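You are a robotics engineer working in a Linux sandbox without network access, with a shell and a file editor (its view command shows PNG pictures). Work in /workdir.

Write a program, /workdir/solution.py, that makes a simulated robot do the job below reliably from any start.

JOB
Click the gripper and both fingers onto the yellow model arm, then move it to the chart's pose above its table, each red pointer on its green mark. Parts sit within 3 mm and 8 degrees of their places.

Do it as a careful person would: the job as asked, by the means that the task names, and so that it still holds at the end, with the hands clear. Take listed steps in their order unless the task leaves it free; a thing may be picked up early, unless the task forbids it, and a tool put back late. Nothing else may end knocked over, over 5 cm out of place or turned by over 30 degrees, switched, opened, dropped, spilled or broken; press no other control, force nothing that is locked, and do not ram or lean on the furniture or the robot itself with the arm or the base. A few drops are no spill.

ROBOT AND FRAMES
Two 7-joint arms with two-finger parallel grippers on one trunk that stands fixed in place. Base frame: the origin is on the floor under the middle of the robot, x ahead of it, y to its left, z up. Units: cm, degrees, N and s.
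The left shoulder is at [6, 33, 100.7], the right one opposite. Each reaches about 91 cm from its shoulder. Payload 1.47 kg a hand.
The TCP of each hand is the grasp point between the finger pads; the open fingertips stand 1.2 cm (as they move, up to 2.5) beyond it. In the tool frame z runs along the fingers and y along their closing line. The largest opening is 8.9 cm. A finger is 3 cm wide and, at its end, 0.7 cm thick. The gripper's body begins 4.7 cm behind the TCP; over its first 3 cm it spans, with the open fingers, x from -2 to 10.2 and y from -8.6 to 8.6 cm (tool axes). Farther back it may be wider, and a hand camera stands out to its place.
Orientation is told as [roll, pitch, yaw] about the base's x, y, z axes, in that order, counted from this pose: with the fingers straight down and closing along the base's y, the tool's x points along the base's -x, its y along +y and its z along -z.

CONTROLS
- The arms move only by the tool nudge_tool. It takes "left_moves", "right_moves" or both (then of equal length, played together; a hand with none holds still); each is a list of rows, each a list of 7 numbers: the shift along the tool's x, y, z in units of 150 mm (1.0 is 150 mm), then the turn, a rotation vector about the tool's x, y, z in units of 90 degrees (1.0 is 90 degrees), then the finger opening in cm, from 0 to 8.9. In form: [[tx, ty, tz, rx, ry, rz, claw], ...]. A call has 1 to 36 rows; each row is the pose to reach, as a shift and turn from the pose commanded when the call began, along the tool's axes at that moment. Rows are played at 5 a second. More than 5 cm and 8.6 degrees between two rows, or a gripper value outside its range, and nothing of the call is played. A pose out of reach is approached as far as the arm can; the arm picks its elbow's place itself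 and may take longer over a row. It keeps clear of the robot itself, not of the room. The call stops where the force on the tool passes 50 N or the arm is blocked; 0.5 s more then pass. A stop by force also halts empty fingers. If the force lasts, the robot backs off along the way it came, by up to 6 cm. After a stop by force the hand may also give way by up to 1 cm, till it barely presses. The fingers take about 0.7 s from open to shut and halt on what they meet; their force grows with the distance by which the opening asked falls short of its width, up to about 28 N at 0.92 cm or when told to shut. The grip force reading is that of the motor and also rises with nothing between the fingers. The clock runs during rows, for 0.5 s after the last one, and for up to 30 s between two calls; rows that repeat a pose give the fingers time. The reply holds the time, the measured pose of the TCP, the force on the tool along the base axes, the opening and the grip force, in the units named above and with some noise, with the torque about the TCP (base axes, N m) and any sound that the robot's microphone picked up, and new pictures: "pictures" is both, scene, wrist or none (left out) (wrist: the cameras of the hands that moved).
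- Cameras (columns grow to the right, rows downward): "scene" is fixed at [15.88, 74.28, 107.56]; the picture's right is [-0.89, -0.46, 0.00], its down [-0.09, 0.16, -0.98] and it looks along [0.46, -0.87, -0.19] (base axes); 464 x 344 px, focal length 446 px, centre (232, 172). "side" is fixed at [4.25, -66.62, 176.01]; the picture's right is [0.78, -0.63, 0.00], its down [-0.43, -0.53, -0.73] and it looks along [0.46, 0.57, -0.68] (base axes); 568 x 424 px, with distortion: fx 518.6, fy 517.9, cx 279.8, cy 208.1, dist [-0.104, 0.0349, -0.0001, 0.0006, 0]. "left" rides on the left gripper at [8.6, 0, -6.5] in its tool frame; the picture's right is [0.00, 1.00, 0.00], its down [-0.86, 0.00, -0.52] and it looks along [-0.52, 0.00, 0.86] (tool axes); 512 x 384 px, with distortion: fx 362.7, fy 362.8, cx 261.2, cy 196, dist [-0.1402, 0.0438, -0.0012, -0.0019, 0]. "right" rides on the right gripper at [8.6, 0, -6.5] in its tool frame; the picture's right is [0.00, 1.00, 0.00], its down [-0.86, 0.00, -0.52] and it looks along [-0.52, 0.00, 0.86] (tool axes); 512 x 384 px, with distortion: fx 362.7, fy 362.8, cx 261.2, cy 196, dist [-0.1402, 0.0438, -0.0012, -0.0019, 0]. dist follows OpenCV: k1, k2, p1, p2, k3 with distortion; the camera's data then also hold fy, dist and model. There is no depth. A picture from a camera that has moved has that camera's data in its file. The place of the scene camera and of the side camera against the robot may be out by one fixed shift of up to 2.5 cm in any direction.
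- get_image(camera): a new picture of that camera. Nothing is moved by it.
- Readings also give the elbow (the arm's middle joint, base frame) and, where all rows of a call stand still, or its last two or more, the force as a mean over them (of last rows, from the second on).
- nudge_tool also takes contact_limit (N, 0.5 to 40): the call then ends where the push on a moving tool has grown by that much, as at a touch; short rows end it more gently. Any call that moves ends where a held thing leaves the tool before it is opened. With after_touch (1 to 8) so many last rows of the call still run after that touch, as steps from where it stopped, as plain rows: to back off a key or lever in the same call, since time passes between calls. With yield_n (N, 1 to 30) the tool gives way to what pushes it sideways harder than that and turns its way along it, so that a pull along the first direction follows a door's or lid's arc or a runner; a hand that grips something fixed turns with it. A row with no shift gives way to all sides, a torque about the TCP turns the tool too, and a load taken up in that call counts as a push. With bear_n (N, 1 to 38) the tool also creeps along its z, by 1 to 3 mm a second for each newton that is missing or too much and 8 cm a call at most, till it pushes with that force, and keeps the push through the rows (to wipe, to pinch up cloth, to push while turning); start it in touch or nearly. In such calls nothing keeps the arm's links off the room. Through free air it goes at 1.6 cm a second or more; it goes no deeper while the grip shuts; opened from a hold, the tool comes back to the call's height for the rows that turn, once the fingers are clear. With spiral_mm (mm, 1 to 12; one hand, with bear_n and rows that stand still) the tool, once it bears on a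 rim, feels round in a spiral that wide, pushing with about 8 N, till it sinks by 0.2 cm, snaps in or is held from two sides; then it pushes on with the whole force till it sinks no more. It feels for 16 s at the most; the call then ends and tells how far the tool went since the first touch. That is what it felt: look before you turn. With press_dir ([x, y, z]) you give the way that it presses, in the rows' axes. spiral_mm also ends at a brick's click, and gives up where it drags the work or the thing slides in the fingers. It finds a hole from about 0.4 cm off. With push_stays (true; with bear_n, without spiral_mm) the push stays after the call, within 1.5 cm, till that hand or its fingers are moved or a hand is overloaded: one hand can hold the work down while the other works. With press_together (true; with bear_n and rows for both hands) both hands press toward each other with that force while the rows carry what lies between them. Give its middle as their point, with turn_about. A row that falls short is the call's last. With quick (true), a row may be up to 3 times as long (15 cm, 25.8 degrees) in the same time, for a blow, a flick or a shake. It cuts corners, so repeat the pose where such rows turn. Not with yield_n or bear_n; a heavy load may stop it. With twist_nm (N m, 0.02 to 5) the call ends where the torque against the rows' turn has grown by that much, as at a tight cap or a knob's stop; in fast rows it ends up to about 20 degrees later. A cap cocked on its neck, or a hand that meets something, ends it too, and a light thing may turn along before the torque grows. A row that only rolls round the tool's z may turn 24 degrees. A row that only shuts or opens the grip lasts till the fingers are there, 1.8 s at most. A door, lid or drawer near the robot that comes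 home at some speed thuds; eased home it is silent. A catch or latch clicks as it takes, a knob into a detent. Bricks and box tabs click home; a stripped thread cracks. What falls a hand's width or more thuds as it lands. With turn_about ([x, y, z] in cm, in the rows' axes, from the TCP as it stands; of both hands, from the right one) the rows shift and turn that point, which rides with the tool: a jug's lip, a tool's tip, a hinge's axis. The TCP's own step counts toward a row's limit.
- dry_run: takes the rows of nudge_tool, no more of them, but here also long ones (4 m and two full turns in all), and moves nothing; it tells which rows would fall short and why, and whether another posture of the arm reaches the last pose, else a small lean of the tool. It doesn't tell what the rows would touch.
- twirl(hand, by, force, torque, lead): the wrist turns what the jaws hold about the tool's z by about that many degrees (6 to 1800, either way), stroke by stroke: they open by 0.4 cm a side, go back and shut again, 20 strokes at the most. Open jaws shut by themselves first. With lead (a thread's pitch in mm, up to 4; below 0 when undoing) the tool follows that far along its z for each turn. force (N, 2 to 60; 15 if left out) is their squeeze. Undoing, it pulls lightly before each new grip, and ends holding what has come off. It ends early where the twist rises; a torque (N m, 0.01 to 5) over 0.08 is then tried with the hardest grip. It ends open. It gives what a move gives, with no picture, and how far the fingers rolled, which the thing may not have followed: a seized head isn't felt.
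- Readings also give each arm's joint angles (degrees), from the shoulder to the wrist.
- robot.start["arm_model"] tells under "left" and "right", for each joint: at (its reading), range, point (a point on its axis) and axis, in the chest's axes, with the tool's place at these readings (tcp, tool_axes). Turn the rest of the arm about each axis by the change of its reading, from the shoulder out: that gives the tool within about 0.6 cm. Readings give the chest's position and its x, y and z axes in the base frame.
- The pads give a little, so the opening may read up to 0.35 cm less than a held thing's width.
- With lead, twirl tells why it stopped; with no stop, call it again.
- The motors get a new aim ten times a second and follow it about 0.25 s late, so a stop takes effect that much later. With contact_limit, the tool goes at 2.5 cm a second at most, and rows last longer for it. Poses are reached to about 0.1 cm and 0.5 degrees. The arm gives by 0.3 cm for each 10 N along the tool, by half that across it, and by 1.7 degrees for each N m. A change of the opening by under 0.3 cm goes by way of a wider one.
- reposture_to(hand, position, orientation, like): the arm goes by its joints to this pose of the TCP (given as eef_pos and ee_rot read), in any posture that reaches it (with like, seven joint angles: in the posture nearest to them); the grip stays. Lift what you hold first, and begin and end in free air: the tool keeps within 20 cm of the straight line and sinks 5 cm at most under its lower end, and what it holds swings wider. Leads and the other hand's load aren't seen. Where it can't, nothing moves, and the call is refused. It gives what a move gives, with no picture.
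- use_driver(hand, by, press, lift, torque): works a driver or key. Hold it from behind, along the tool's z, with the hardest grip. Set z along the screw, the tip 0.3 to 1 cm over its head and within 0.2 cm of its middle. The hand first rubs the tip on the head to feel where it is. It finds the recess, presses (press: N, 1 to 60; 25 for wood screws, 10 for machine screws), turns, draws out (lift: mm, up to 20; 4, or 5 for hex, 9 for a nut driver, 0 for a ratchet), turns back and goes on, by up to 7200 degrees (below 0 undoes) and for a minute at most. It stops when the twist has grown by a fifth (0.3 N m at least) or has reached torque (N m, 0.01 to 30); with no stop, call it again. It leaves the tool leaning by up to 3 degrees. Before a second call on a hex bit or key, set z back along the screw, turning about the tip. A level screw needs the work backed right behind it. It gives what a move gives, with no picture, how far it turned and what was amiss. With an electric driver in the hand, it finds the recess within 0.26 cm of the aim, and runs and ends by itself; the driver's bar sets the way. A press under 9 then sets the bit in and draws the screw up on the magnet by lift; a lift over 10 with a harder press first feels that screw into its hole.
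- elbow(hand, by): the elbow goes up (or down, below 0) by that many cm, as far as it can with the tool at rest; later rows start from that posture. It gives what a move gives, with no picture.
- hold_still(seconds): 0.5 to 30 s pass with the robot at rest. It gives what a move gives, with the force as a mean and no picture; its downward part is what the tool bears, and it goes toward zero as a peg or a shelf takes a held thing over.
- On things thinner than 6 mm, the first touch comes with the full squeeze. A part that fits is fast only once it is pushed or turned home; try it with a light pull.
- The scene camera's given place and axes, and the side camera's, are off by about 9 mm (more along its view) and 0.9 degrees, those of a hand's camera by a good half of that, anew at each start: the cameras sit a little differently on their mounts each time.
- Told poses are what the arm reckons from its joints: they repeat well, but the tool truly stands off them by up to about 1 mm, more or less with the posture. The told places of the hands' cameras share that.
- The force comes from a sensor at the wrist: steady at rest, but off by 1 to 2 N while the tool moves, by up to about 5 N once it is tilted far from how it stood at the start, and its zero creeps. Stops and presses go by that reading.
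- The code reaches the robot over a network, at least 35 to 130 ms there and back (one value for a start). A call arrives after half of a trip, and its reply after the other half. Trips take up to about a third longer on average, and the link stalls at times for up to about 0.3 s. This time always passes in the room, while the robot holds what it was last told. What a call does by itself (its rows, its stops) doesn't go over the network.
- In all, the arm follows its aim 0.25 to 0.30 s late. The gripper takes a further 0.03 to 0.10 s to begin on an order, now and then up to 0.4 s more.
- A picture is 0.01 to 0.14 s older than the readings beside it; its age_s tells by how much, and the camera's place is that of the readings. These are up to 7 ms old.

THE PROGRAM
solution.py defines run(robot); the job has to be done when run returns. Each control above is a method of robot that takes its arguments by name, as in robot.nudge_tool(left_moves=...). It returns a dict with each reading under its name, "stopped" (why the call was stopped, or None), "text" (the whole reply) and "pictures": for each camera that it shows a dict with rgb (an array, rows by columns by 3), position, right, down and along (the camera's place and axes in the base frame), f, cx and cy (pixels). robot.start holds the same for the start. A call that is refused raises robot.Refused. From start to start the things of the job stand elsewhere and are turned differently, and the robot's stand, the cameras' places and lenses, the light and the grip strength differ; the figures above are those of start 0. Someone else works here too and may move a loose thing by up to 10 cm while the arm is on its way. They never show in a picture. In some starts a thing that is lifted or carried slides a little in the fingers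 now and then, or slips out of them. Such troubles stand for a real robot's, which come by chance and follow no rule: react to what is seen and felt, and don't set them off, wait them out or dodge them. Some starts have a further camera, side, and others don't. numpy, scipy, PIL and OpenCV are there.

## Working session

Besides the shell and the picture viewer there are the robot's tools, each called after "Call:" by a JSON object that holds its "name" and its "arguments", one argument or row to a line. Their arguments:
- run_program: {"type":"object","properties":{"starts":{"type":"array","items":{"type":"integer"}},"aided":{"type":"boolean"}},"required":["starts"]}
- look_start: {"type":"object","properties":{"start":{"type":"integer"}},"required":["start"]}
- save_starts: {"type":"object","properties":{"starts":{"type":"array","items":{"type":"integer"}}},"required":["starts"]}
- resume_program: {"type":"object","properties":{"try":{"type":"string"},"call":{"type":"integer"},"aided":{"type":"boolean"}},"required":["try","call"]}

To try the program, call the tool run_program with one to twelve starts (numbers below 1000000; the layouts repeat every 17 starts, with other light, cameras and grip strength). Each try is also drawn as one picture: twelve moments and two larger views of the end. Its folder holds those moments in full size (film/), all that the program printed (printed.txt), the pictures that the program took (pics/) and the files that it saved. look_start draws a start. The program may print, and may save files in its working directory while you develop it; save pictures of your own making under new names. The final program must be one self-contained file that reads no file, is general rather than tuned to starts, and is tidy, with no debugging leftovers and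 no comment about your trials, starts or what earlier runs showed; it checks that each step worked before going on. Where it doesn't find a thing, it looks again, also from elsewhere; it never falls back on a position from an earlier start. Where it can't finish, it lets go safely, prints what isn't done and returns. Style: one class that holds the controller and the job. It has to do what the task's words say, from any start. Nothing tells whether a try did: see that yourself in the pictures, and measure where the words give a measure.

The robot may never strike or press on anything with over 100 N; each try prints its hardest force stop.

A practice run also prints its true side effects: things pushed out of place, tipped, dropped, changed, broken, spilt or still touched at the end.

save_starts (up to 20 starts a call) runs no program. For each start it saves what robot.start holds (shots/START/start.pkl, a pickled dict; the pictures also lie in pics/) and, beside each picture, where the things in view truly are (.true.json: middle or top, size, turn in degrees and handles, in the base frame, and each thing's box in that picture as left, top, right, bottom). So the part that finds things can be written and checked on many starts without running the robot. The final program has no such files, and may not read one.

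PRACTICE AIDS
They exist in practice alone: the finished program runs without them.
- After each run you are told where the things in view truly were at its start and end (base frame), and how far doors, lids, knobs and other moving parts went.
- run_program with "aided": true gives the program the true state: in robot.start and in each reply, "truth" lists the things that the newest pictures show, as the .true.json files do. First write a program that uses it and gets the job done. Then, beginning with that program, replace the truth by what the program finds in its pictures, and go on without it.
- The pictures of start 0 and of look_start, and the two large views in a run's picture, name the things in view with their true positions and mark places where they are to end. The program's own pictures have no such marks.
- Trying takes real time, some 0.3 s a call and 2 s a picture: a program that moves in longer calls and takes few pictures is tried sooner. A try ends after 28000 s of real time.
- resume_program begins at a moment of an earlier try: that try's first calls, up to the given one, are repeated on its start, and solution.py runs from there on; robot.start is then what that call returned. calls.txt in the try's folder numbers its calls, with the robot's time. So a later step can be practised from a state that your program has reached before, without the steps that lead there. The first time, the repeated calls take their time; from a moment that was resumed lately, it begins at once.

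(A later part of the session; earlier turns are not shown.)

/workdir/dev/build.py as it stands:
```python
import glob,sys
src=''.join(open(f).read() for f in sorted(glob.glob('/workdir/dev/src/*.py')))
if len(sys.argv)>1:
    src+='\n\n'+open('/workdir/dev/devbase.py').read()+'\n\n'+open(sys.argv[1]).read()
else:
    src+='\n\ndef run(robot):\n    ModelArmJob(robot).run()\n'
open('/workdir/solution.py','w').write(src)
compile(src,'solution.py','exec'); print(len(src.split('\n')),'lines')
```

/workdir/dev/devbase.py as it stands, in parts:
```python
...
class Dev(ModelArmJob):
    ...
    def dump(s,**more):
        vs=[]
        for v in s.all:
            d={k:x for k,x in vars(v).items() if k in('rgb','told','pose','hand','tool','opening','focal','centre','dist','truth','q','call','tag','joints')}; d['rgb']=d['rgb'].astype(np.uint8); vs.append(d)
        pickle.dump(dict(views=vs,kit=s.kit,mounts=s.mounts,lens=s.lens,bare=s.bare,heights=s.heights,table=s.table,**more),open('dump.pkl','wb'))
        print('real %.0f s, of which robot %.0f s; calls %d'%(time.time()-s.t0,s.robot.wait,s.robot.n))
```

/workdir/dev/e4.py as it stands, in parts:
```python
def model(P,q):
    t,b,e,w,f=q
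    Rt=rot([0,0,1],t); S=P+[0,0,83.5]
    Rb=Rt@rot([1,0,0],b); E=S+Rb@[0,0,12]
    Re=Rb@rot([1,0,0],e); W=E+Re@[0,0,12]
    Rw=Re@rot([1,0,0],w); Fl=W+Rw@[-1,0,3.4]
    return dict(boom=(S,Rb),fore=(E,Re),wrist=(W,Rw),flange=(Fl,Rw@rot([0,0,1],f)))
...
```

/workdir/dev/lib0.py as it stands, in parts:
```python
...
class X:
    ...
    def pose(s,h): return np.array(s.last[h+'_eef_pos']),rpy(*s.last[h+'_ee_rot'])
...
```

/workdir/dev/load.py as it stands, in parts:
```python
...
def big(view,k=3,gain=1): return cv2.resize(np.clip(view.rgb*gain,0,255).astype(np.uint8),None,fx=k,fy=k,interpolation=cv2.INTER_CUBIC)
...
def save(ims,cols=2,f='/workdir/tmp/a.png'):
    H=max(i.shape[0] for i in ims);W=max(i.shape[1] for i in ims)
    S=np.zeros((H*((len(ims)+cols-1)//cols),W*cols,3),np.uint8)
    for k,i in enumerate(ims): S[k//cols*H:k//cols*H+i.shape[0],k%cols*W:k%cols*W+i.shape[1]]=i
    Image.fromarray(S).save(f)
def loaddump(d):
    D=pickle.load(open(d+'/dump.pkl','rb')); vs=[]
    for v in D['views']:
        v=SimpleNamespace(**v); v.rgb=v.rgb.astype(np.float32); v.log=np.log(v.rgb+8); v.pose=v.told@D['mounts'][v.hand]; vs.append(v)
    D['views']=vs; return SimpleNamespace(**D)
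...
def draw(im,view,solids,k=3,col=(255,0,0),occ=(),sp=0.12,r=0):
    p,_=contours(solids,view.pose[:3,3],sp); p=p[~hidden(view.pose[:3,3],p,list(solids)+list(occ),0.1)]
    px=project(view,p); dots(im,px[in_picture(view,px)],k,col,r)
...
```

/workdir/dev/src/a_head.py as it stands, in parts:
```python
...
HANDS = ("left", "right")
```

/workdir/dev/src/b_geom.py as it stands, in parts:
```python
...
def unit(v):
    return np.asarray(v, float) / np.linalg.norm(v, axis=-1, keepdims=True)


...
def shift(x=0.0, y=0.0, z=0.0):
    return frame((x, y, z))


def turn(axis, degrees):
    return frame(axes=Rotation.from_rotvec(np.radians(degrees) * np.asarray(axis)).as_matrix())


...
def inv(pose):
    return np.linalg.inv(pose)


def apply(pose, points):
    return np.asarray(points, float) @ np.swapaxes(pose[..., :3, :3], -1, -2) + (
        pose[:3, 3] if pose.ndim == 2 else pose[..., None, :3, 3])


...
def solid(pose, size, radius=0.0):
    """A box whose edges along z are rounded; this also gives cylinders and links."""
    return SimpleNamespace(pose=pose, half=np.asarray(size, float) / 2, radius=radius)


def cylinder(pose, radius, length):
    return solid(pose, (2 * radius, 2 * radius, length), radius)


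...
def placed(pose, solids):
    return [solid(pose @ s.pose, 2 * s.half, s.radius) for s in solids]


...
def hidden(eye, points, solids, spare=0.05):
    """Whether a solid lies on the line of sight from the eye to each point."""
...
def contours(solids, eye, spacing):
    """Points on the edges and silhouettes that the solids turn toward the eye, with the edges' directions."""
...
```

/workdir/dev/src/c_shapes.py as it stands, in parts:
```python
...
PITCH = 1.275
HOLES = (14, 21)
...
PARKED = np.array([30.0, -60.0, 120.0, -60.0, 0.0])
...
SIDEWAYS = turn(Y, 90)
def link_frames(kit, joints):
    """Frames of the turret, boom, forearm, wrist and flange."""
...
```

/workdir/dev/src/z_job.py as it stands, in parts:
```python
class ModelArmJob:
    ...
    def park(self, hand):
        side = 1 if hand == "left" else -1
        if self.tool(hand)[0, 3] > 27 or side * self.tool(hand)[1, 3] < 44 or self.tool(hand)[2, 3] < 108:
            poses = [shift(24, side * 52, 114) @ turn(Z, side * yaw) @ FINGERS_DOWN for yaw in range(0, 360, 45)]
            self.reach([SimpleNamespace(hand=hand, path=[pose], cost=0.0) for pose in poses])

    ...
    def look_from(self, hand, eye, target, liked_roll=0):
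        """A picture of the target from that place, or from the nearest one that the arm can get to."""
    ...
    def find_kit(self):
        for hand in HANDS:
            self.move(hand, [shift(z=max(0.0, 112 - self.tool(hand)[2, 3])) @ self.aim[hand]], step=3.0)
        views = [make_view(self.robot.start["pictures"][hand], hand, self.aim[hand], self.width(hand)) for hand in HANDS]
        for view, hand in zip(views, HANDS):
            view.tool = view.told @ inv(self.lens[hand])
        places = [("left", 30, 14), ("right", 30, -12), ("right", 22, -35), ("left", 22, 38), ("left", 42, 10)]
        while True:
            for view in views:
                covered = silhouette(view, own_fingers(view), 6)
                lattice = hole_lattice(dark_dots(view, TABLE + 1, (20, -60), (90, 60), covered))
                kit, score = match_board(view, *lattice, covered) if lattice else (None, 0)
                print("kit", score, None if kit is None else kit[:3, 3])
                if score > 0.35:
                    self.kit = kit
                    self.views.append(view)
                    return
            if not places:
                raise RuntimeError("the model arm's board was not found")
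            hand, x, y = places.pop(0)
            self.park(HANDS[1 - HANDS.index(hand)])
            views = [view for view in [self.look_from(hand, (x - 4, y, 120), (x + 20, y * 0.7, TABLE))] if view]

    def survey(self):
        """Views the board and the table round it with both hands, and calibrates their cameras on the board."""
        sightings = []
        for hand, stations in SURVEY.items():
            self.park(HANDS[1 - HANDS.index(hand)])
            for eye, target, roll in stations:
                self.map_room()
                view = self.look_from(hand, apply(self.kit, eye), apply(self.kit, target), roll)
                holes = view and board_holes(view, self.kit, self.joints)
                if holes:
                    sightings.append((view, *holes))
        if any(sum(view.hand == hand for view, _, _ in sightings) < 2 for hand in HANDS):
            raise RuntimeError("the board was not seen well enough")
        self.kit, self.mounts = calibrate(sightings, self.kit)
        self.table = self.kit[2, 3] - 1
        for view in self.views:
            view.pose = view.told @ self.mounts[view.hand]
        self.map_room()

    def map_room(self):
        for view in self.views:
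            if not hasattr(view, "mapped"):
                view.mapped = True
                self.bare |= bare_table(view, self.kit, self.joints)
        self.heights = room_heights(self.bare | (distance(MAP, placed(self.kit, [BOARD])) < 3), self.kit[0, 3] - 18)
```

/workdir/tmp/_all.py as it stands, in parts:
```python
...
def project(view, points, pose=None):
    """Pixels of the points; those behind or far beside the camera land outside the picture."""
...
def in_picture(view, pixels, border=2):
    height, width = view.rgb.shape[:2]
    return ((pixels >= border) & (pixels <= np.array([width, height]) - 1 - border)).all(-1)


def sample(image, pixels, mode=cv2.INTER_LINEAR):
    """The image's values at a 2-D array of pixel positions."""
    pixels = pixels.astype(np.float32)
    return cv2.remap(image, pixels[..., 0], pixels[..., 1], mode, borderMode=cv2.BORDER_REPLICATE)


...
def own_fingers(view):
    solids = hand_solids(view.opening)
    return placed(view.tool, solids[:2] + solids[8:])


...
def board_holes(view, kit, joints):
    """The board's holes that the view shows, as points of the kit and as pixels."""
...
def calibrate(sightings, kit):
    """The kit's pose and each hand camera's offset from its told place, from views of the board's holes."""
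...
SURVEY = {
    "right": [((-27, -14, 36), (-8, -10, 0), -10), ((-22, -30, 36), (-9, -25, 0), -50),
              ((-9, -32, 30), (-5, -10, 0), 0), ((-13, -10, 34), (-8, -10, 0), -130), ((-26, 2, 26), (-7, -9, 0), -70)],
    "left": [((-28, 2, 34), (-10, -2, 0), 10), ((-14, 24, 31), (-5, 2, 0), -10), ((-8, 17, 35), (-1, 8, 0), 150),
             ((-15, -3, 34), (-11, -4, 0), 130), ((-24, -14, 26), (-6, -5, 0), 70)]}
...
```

View /workdir/tmp/a.png

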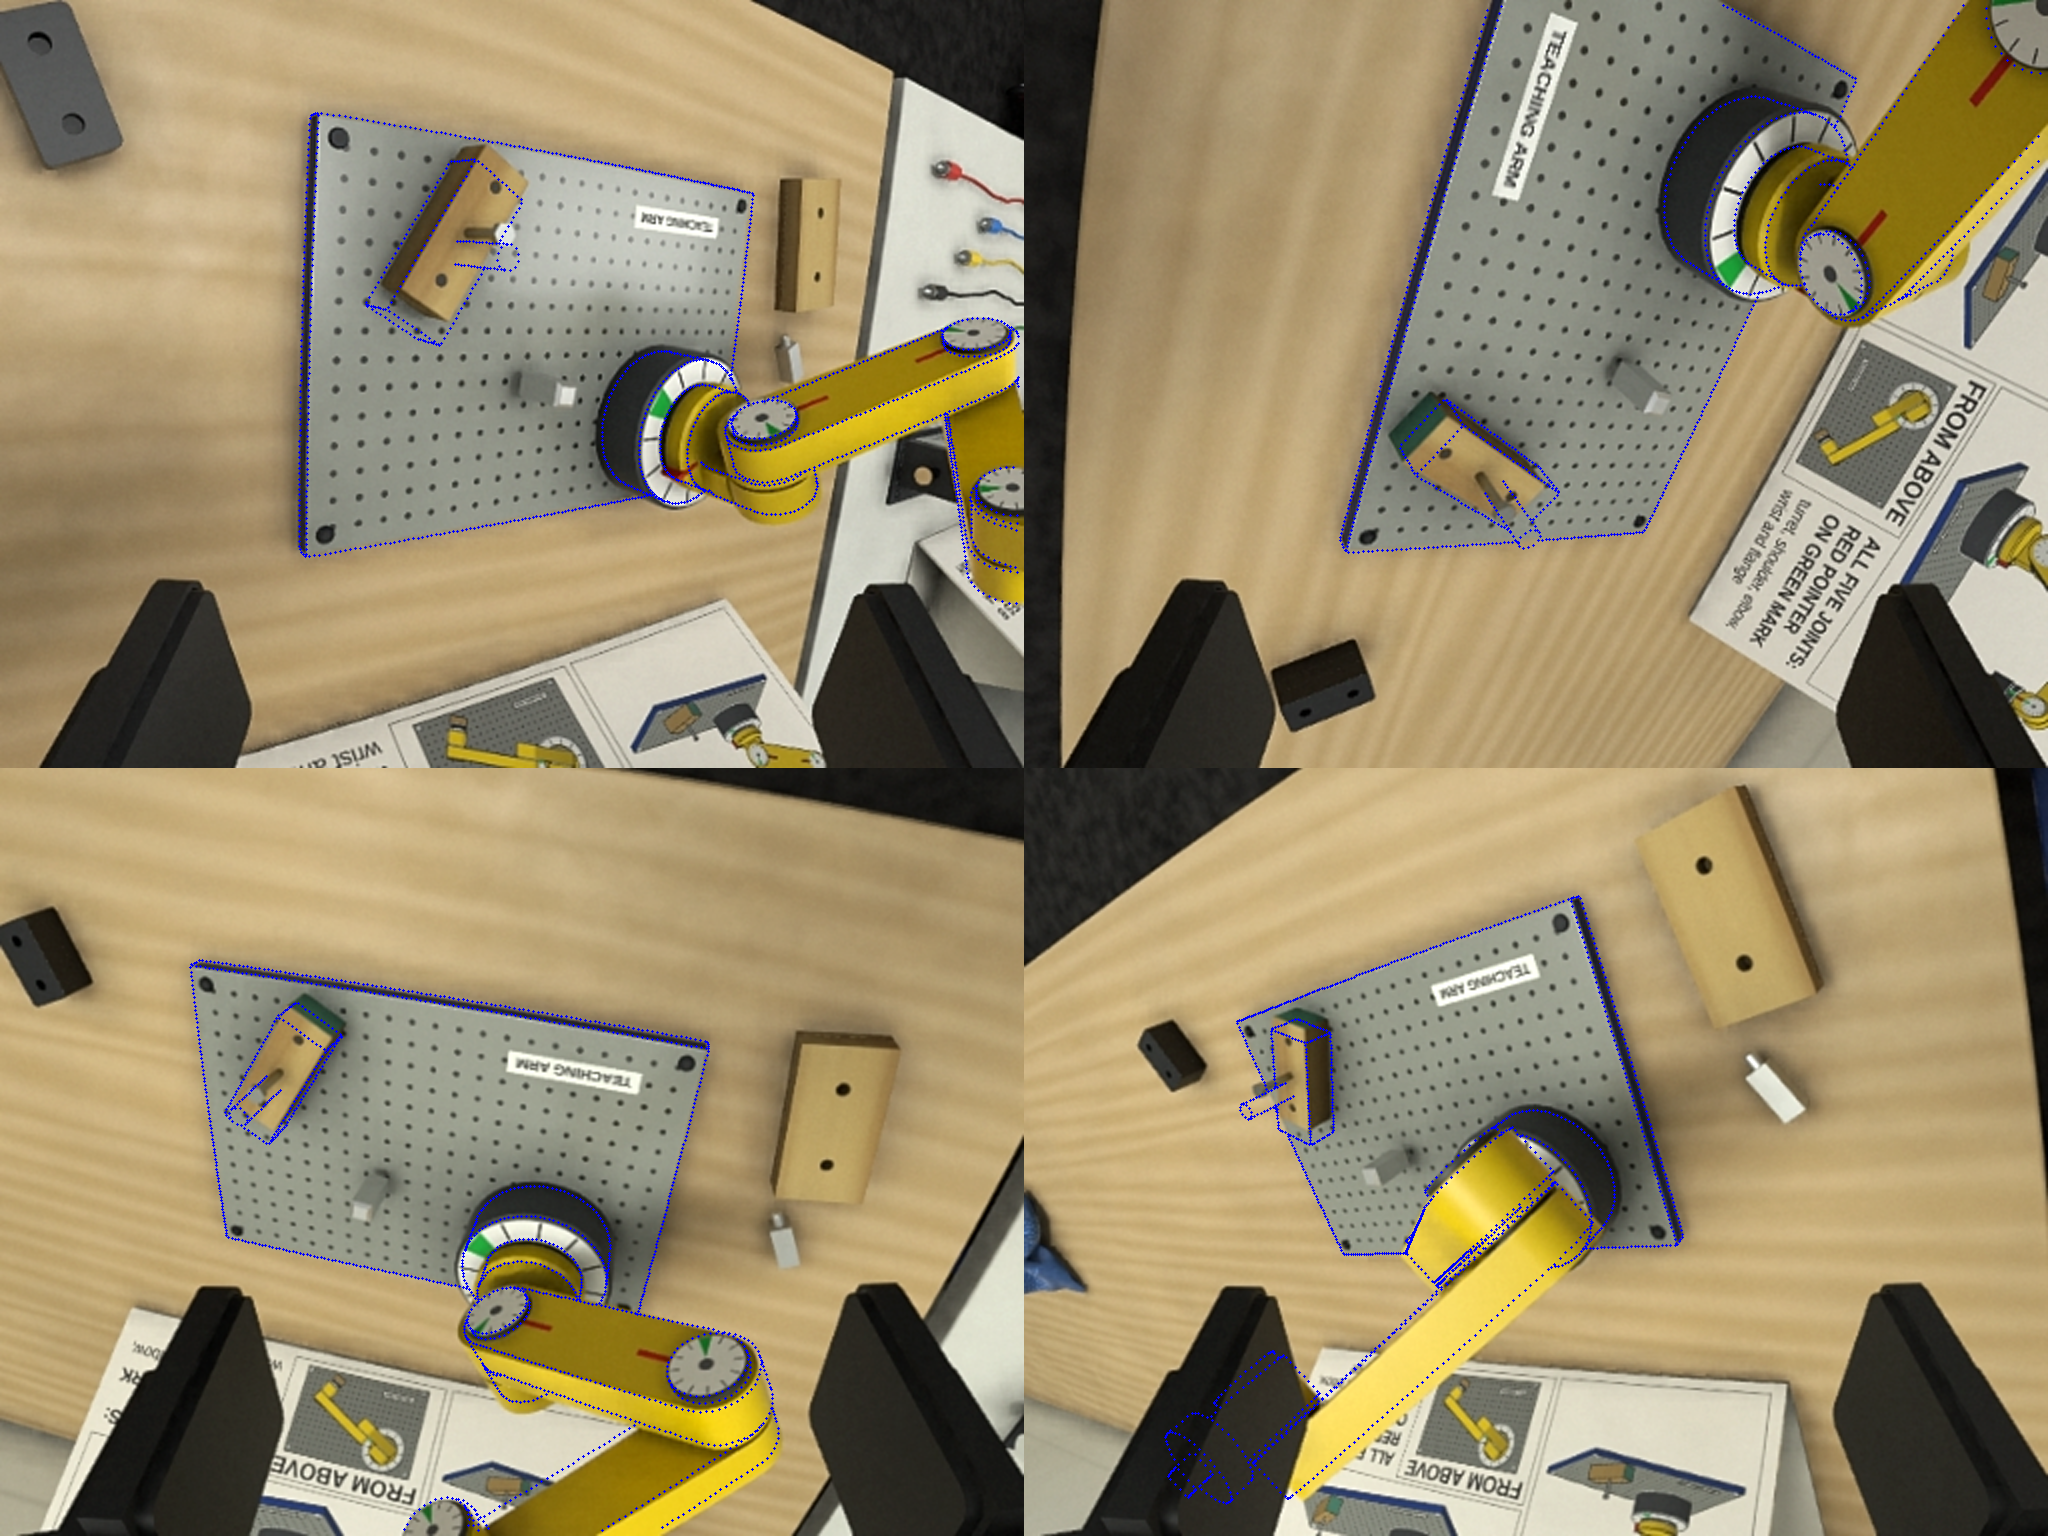

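```bash
cd /workdir/dev; cat > src/d_edge.py <<'E'


# ---------------------------------------------------------------------------- fitting solids to pictures

def find_edges(view, pixels, normals, reach):
    """How far along its normal each pixel's best edge lies, and how clear that edge is (0 to 1)."""
    steps = np.arange(-reach - 1, reach + 1.01, 0.5)
    lines = pixels[:, None] + normals[:, None] * steps[:, None]
    along = normals[:, None, ::-1] * [-1, 1]
    profile = sum(sample(view.rgb, lines + side * along, cv2.INTER_CUBIC) for side in (-1.4, 0, 1.4)) / 3
    slope = np.linalg.norm(profile[:, 2:] - profile[:, :-2], axis=2)
    clarity = 1 - np.exp(-(slope[:, 1:-1] / (4 + 0.09 * profile[:, 2:-2].mean(2))) ** 2 / 2)
    clarity *= (slope[:, 1:-1] >= slope[:, :-2]) & (slope[:, 1:-1] > slope[:, 2:])
    best = np.argmax(clarity * slope[:, 1:-1] ** 0.3 * np.exp(-(steps[2:-2] / reach) ** 2), axis=1)
    rows = np.arange(len(pixels))
    before, at, after = (slope[rows, best + k] for k in range(3))
    between = np.clip((before - after) / (2 * (before - 2 * at + after) - 1e-6), -0.5, 0.5)
    return steps[best + 2] + 0.5 * between, clarity[rows, best]


def shown_contours(view, solids, others):
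    """The solids' edge points that the view shows: their solid's number, place in it, pixel and normal."""
    eye = view.pose[:3, 3]
    far = min(np.linalg.norm(s.pose[:3, 3] - eye) for s in solids)
    spacing = 0.1 * 2 ** np.round(np.log2(max(1.0, far / 12, max(s.half.max() for s in solids) / 2)))
    parts = [contours([s], eye, spacing) for s in solids]
    owners = np.concatenate([np.full(len(points), k) for k, (points, _) in enumerate(parts)])
    local = np.concatenate([apply(inv(s.pose), points) / s.half for s, (points, _) in zip(solids, parts)])
    points, directions = (np.concatenate(column) for column in zip(*parts))
    pixels = project(view, points)
    along = project(view, points + 0.02 * directions) - pixels
    keep = in_picture(view, pixels, 4) & (np.linalg.norm(along, axis=1) > 0.004 * view.focal[0] / far)
    keep[keep] = ~hidden(eye, points[keep], solids + others + own_fingers(view), 0.1)
    return owners[keep], local[keep], pixels[keep], unit(along[keep])[:, ::-1] * [-1, 1]


def fit_edges(views, model, spread, others=(), reaches=(6, 4, 2.5, 1.5, 1.5)):
    """Fits the values of a model, which gives solids for them, to the edges in the views.

    The values start from zero and are expected within their spread. Gives them with each view's share of found edges.
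    """
    values, spread = np.zeros(len(spread)), np.asarray(spread, float)
    for reach in reaches:
        trials = [model(values + 0.01 * nudge) for nudge in np.r_[[0 * spread], np.eye(len(spread))]]
        maps = np.array([[s.pose[:3] * [*s.half, 1] for s in solids] for solids in trials])
        slopes, offsets, weights, shares = [np.zeros((0, len(spread)))], [[]], [[]], []
        for view in views:
            owners, local, pixels, normals = shown_contours(view, trials[0], list(others))
            if len(owners) < 8:
                shares.append(np.nan)
                continue
            offset, clarity = find_edges(view, pixels, normals, reach)
            moved = np.einsum("tnij,nj->tni", maps[1:, owners], np.c_[local, np.ones(len(local))])
            slopes.append(((project(view, moved) - pixels) * normals).sum(2).T / 0.01)
            offsets.append(offset)
            weights.append(clarity * min(1.0, 150 / len(owners)))
            shares.append(np.mean(clarity * np.exp(-(offset / 1.2) ** 2)))
        slopes, offsets, weights = np.concatenate(slopes), np.concatenate(offsets), np.concatenate(weights)
        step = 0 * values
        for _ in range(5):
            trust = weights / (1 + ((offsets - slopes @ step) / (0.4 * reach)) ** 2) ** 2
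            step = np.linalg.solve((slopes.T * trust) @ slopes + np.diag(spread ** -2.0),
                                   (slopes.T * trust) @ offsets - values / spread ** 2)
        values = values + step
    return values, np.array(shares)
E
cat > e7.py <<'E'
def run(robot):
    j=Dev(robot)
    try:
        j.find_kit(); j.survey()
        j.tag='orbit'
        for hand,eyes in (('left',[(-20,8,36),(-8,22,34),(-22,-8,24),(-3,3,42),(8,18,36),(-10,-4,36)]),('right',[(-18,-14,34),(-2,-18,34),(-14,-8,28),(6,-10,38),(-24,-14,16)])):
            j.park(HANDS[1-HANDS.index(hand)])
            for e in eyes:
                v=j.look_from(hand,apply(j.kit,e),apply(j.kit,(-1,2,19)))
                print(hand,e,v is not None)
    finally: j.dump()
E
python3 - <<'E'
p='/workdir/dev/src/z_job.py'; s=open(p).read()
old=s[s.index("        sightings = []\n"):s.index("    def map_room")]
new='''        for hand, stations in SURVEY.items():
            self.park(HANDS[1 - HANDS.index(hand)])
            for eye, target, roll in stations:
                self.map_room()
                self.look_from(hand, apply(self.kit, eye), apply(self.kit, target), roll)
        for whole_board in (True, False):
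            sightings = [(view, *holes) for view in self.views for holes in [board_holes(view, self.kit, self.joints)]
                         if holes and (not whole_board or (np.ptp(holes[0], axis=0)[:2] / PITCH > np.add(HOLES, -1.5)).all())]
            if any(sum(view.hand == hand for view, _, _ in sightings) < 2 - whole_board for hand in HANDS):
                raise RuntimeError("the board was not seen well enough")
            self.kit, self.mounts = calibrate(sightings, self.kit)
            for view in self.views:
                view.pose = view.told @ self.mounts[view.hand]
        self.table = self.kit[2, 3] - 1
        self.map_room()

'''
s=s.replace(old,new).replace('                print("kit", score, None if kit is None else kit[:3, 3])\n','')
open(p,'w').write(s)
E
python3 build.py e7.py
```

```text
1020 lines
```

Call:
{"name": "run_program", "arguments": {
  "starts": [6],
  "aided": true
}}

```text
start 6: the program ran to its end; ended at 108 s after 87 calls; force stops 0; side effects: none; picture: runs/012_start6/film.png
truly, at the start (base frame, cm): model gripper middle [35.5, 2.7, 75.2], turned -94.0 degrees; model finger middle [38.0, 9.2, 75.9], turned -27.0 degrees; model finger middle [56.0, -2.5, 76.9], turned 153.0 degrees; model arm flange middle [55.5, 4.7, 98.5], turned to 0.0 degrees (shut -30.0, open 150.0); model arm wrist middle [55.5, 4.7, 96.2], turned to -60.0 degrees (shut -90.0, open 120.0); model forearm middle [54.1, 10.6, 92.2], turned to 120.0 degrees (shut 0.0, open 120.0); model arm boom middle [53.1, 8.9, 86.3], turned to -60.0 degrees (shut -60.0, open 60.0); model arm turret middle [56.8, 5.4, 81.9], turned to 30.0 degrees (shut -120.0, open 120.0); parts block middle [47.7, 20.0, 74.9], turned -90.0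 degrees; red hose plug middle [36.4, 40.3, 74.7], turned -7.0 degrees
truly, at the end (base frame, cm): model gripper middle [35.5, 2.7, 75.2], turned -94.0 degrees; model finger middle [38.0, 9.2, 75.9], turned -27.0 degrees; model finger middle [56.0, -2.5, 76.9], turned 153.0 degrees; model arm wrist middle [55.5, 4.7, 96.2], turned to -60.0 degrees (shut -90.0, open 120.0); model arm flange middle [55.5, 4.7, 98.5], turned to 0.0 degrees (shut -30.0, open 150.0); model forearm middle [54.1, 10.6, 92.2], turned to 120.0 degrees (shut 0.0, open 120.0); model arm boom middle [53.1, 8.9, 86.3], turned to -60.0 degrees (shut -60.0, open 60.0); model arm turret middle [56.8, 5.4, 81.9], turned to 30.0 degrees (shut -120.0, open 120.0); parts block middle [47.7, 20.0, 74.9], turned -90.0 degrees; model arm chart middle [75.8, -20.8, 87.3], turned -104.0 degrees; blue hose plug middle [40.0, 51.8, 74.7], turned -7.0 degrees; red hose plug middle [36.4, 40.3, 74.7], turned -7.0 degrees; yellow hose plug middle [43.6, 47.8, 74.7], turned -7.0 degrees
truly, parts that move: model arm flange turns from -30 (shut) to 150 (open) degrees: 0 at the start, 0 to 0 on the way, 0 at the end; model arm wrist turns from -90 (shut) to 120 (open) degrees: -60 at the start, -60 to -60 on the way, -60 at the end; model forearm turns from 0 (shut) to 120 (open) degrees: 120 at the start, 120 to 120 on the way, 120 at the end; model arm boom turns from -60 (shut) to 60 (open) degrees: -60 at the start, -60 to -60 on the way, -60 at the end; model arm turret turns from -120 (shut) to 120 (open) degrees: 30 at the start, 30 to 30 on the way, 30 at the end
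left (-20, 8, 36) True
left (-8, 22, 34) True
left (-22, -8, 24) True
left (-3, 3, 42) True
left (8, 18, 36) True
left (-10, -4, 36) True
right (-18, -14, 34) True
right (-2, -18, 34) True
right (-14, -8, 28) True
right (6, -10, 38) True
right (-24, -14, 16) True
real 64 s, of which robot 59 s; calls 87
```

```bash
cd /workdir/dev; cat > /workdir/tmp/v5.py <<'E'
import sys; sys.path.insert(0,'/workdir/dev')
from load import *
D=loaddump('/workdir/runs/012_start6')
print(D.kit[:3,3])
ims=[]
for v in D.views:
    if v.tag!='orbit': continue
    im=big(v,1,1.2); ims.append(im)
save(ims,4)
E
python3 /workdir/tmp/v5.py
```

```text
[56.43  5.18 74.92]
```

View /workdir/tmp/a.png

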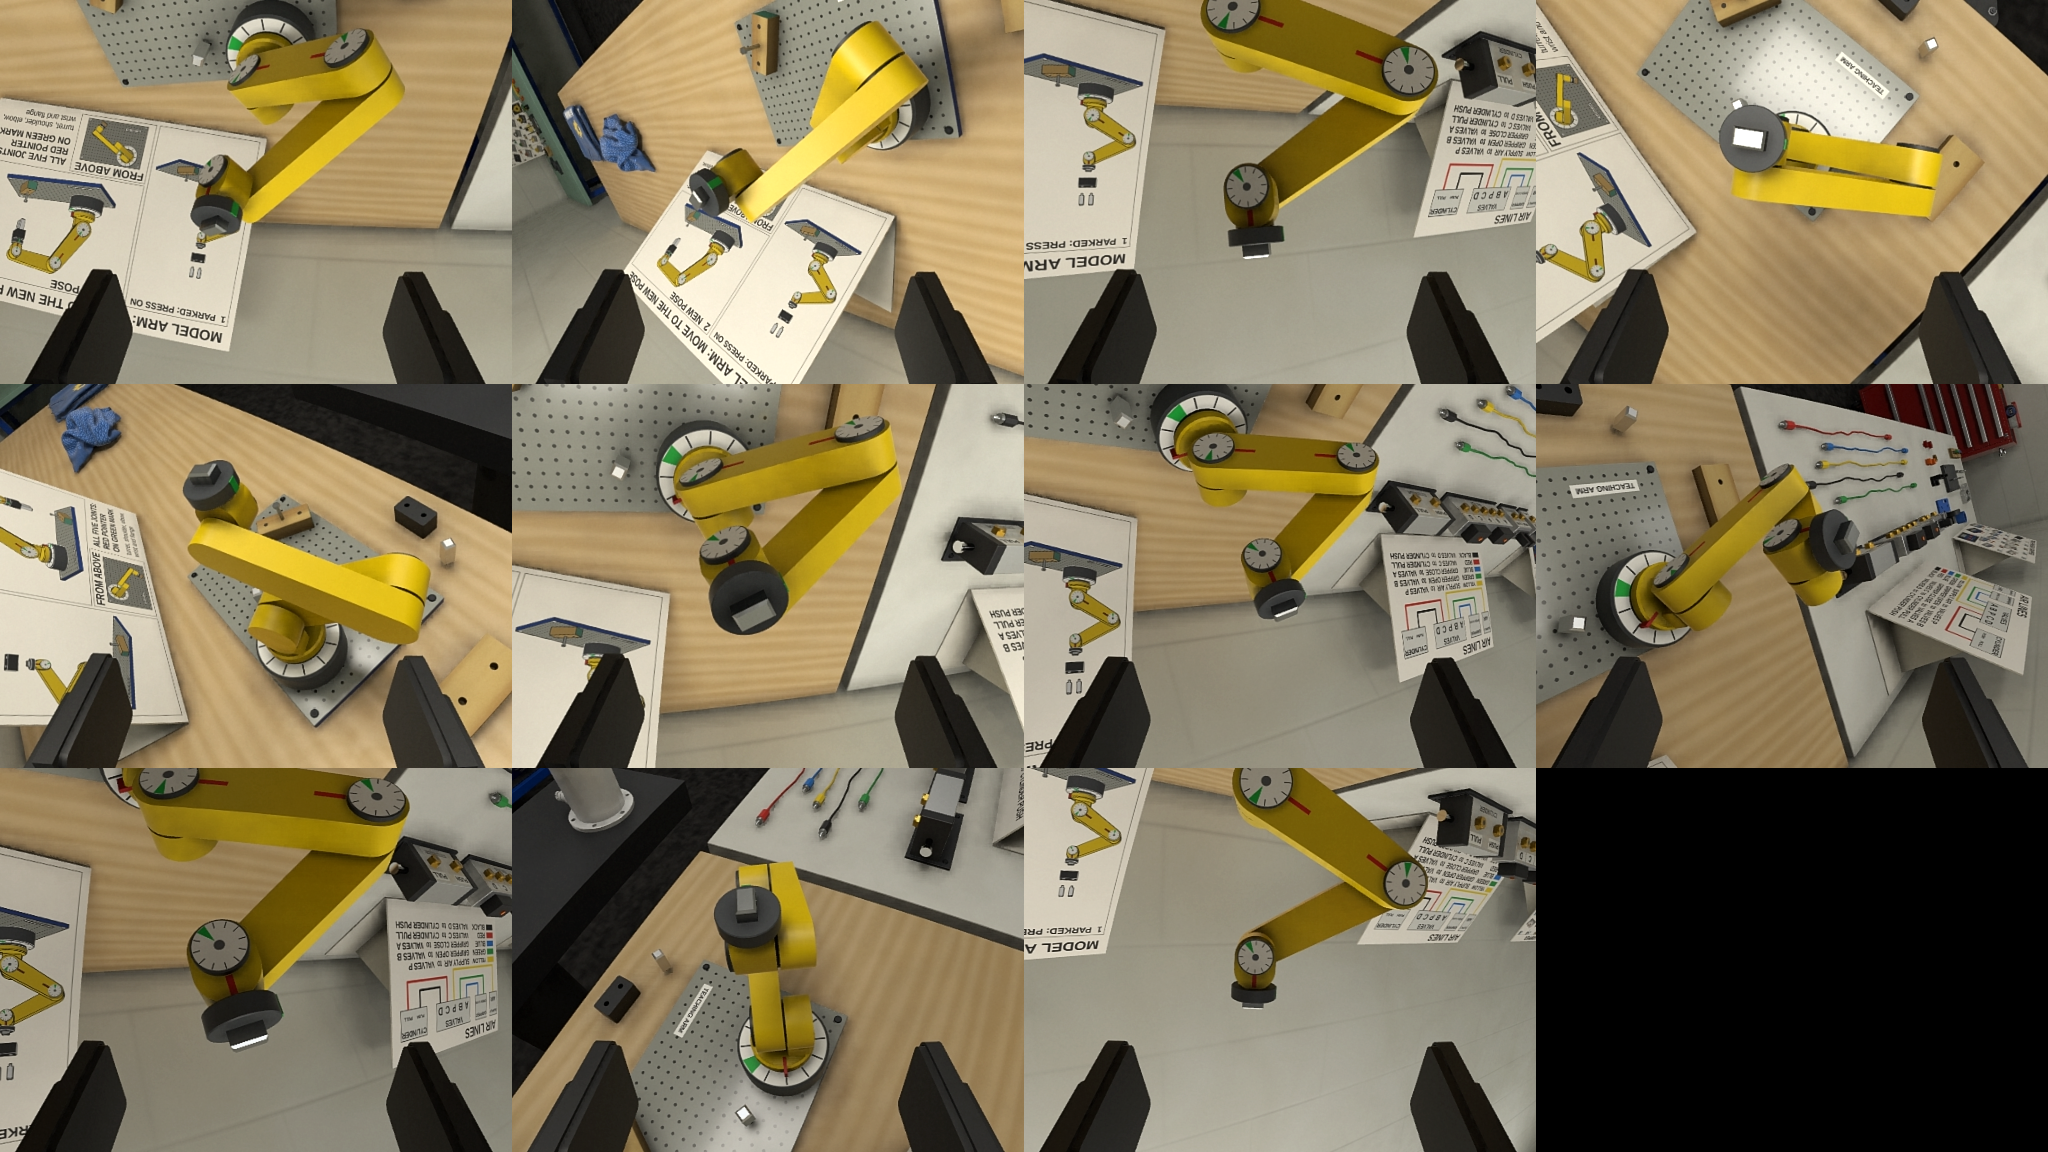

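```bash
cd /workdir/dev; cat > /workdir/tmp/v6.py <<'E'
import sys,time; sys.path.insert(0,'/workdir/dev')
from load import *
D=loaddump('/workdir/runs/012_start6')
P0=dict(kx=0,ky=0,kz=0,baseR=4.3,baseH=3.2,turR=2.8,tur0=3.3,tur1=5.0,brR=2.0,br0=0.1,br1=2.4,
 b0=-2.1,b1=0.0,bRa=2.1,bRb=1.9,bW=4.0,dR=1.6,d0=-2.4,eR=1.6,f0=0.1,f1=2.0,fRa=1.8,fRb=1.3,fW=3.1,
 w0=-2.0,w1=0.0,wR=1.4,wdR=1.3,wd0=-2.3,nR=1.1,flx=-1,flR=1.6,fl0=2.5,fl1=3.4,keyx=1.0,keyy=1.6,keyH=0.7,
 wpx=-1.2,wpy=-18,wpl=7.5,wpw=3.0,wph=2.2,box=-1,boy=-18,boH=6,boR=0.5)
names=list(P0)
def cx(a,b,r,z=0): return cylinder(shift((a+b)/2,0,z)@SIDEWAYS,r,b-a)
def cz(a,b,r,x=0): return cylinder(shift(x,0,(a+b)/2),r,b-a)
def model(v):
    p=SimpleNamespace(**{n:P0[n]+x for n,x in zip(names,v)})
    K=D.kit@shift(p.kx,p.ky,p.kz); T,B,F,W,_=link_frames(K,PARKED)
    S=placed(K,[cz(0,p.baseH,p.baseR),solid(turn(Z,-30)@shift(p.wpx,p.wpy,p.wph/2),(p.wpl,p.wpw,p.wph)),cylinder(turn(Z,-30)@shift(p.box,p.boy,p.boH-0.25),p.boR,0.5)])
    S+=placed(T,[cz(p.tur0,p.tur1,p.turR),cx(p.br0,p.br1,p.brR,8.5)])
    S+=placed(B,[cx(p.b0,p.b1,p.bRa),cx(p.b0,p.b1,p.bRb,12),solid(shift((p.b0+p.b1)/2,0,6),(p.b1-p.b0,p.bW,11)),cx(p.d0,p.b0,p.dR),cx(p.d0,p.b0,p.eR,12)])
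    S+=placed(F,[cx(p.f0,p.f1,p.fRa),cx(p.f0,p.f1,p.fRb,12),solid(shift((p.f0+p.f1)/2,0,6),(p.f1-p.f0,p.fW,11))])
    S+=placed(W,[cx(p.w0,p.w1,p.wR),cx(p.wd0,p.w0,p.wdR),cz(1,p.fl0,p.nR,p.flx),cz(p.fl0,p.fl1,p.flR,p.flx),solid(shift(p.flx,0,p.fl1+p.keyH/2),(p.keyx,p.keyy,p.keyH))])
    return S
t=time.time()
v,sh=fit_edges(D.views,model,[0.05]*3+[0.3]*(len(names)-3),reaches=(5,4,3,2,2,1.5)); print(time.time()-t,sh)
print({n:round(P0[n]+x,2) for n,x in zip(names,v)}.__repr__().replace('np.float64',''))
ims=[]
O=[w for w in D.views if w.tag=='orbit']
for i in (2,4,5,8):
    w=O[i]; im=big(w,2,1.2); draw(im,w,model(v),2,(0,0,255),sp=0.15,r=0); ims.append(im)
save(ims,2)
E
python3 /workdir/tmp/v6.py
```

```text
2.7792952060699463 [0.68 0.69 0.72 0.64 0.61 0.69 0.72 0.71 0.65 0.62 0.59 0.71 0.56 0.79 0.64 0.52 0.69 0.61 0.58 0.64 0.65]
{'kx': (-0.04), 'ky': (0.04), 'kz': (0.02), 'baseR': (4.31), 'baseH': (3.4), 'turR': (3.05), 'tur0': (3.57), 'tur1': (4.92), 'brR': (2.28), 'br0': (0.33), 'br1': (2.58), 'b0': (-2.17), 'b1': (0.21), 'bRa': (2.29), 'bRb': (1.89), 'bW': (4.14), 'dR': (1.71), 'd0': (-2.52), 'eR': (1.51), 'f0': (0.23), 'f1': (2.42), 'fRa': (1.91), 'fRb': (1.44), 'fW': (3.27), 'w0': (-2.19), 'w1': (0.18), 'wR': (1.49), 'wdR': (1.21), 'wd0': (-2.53), 'nR': (1.13), 'flx': (-1.0), 'flR': (1.68), 'fl0': (2.4), 'fl1': (3.36), 'keyx': (0.95), 'keyy': (1.64), 'keyH': (0.72), 'wpx': (-0.95), 'wpy': (-18.02), 'wpl': (7.34), 'wpw': (2.81), 'wph': (2.09), 'box': (-0.99), 'boy': (-18.01), 'boH': (5.57), 'boR': (0.46)}
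```

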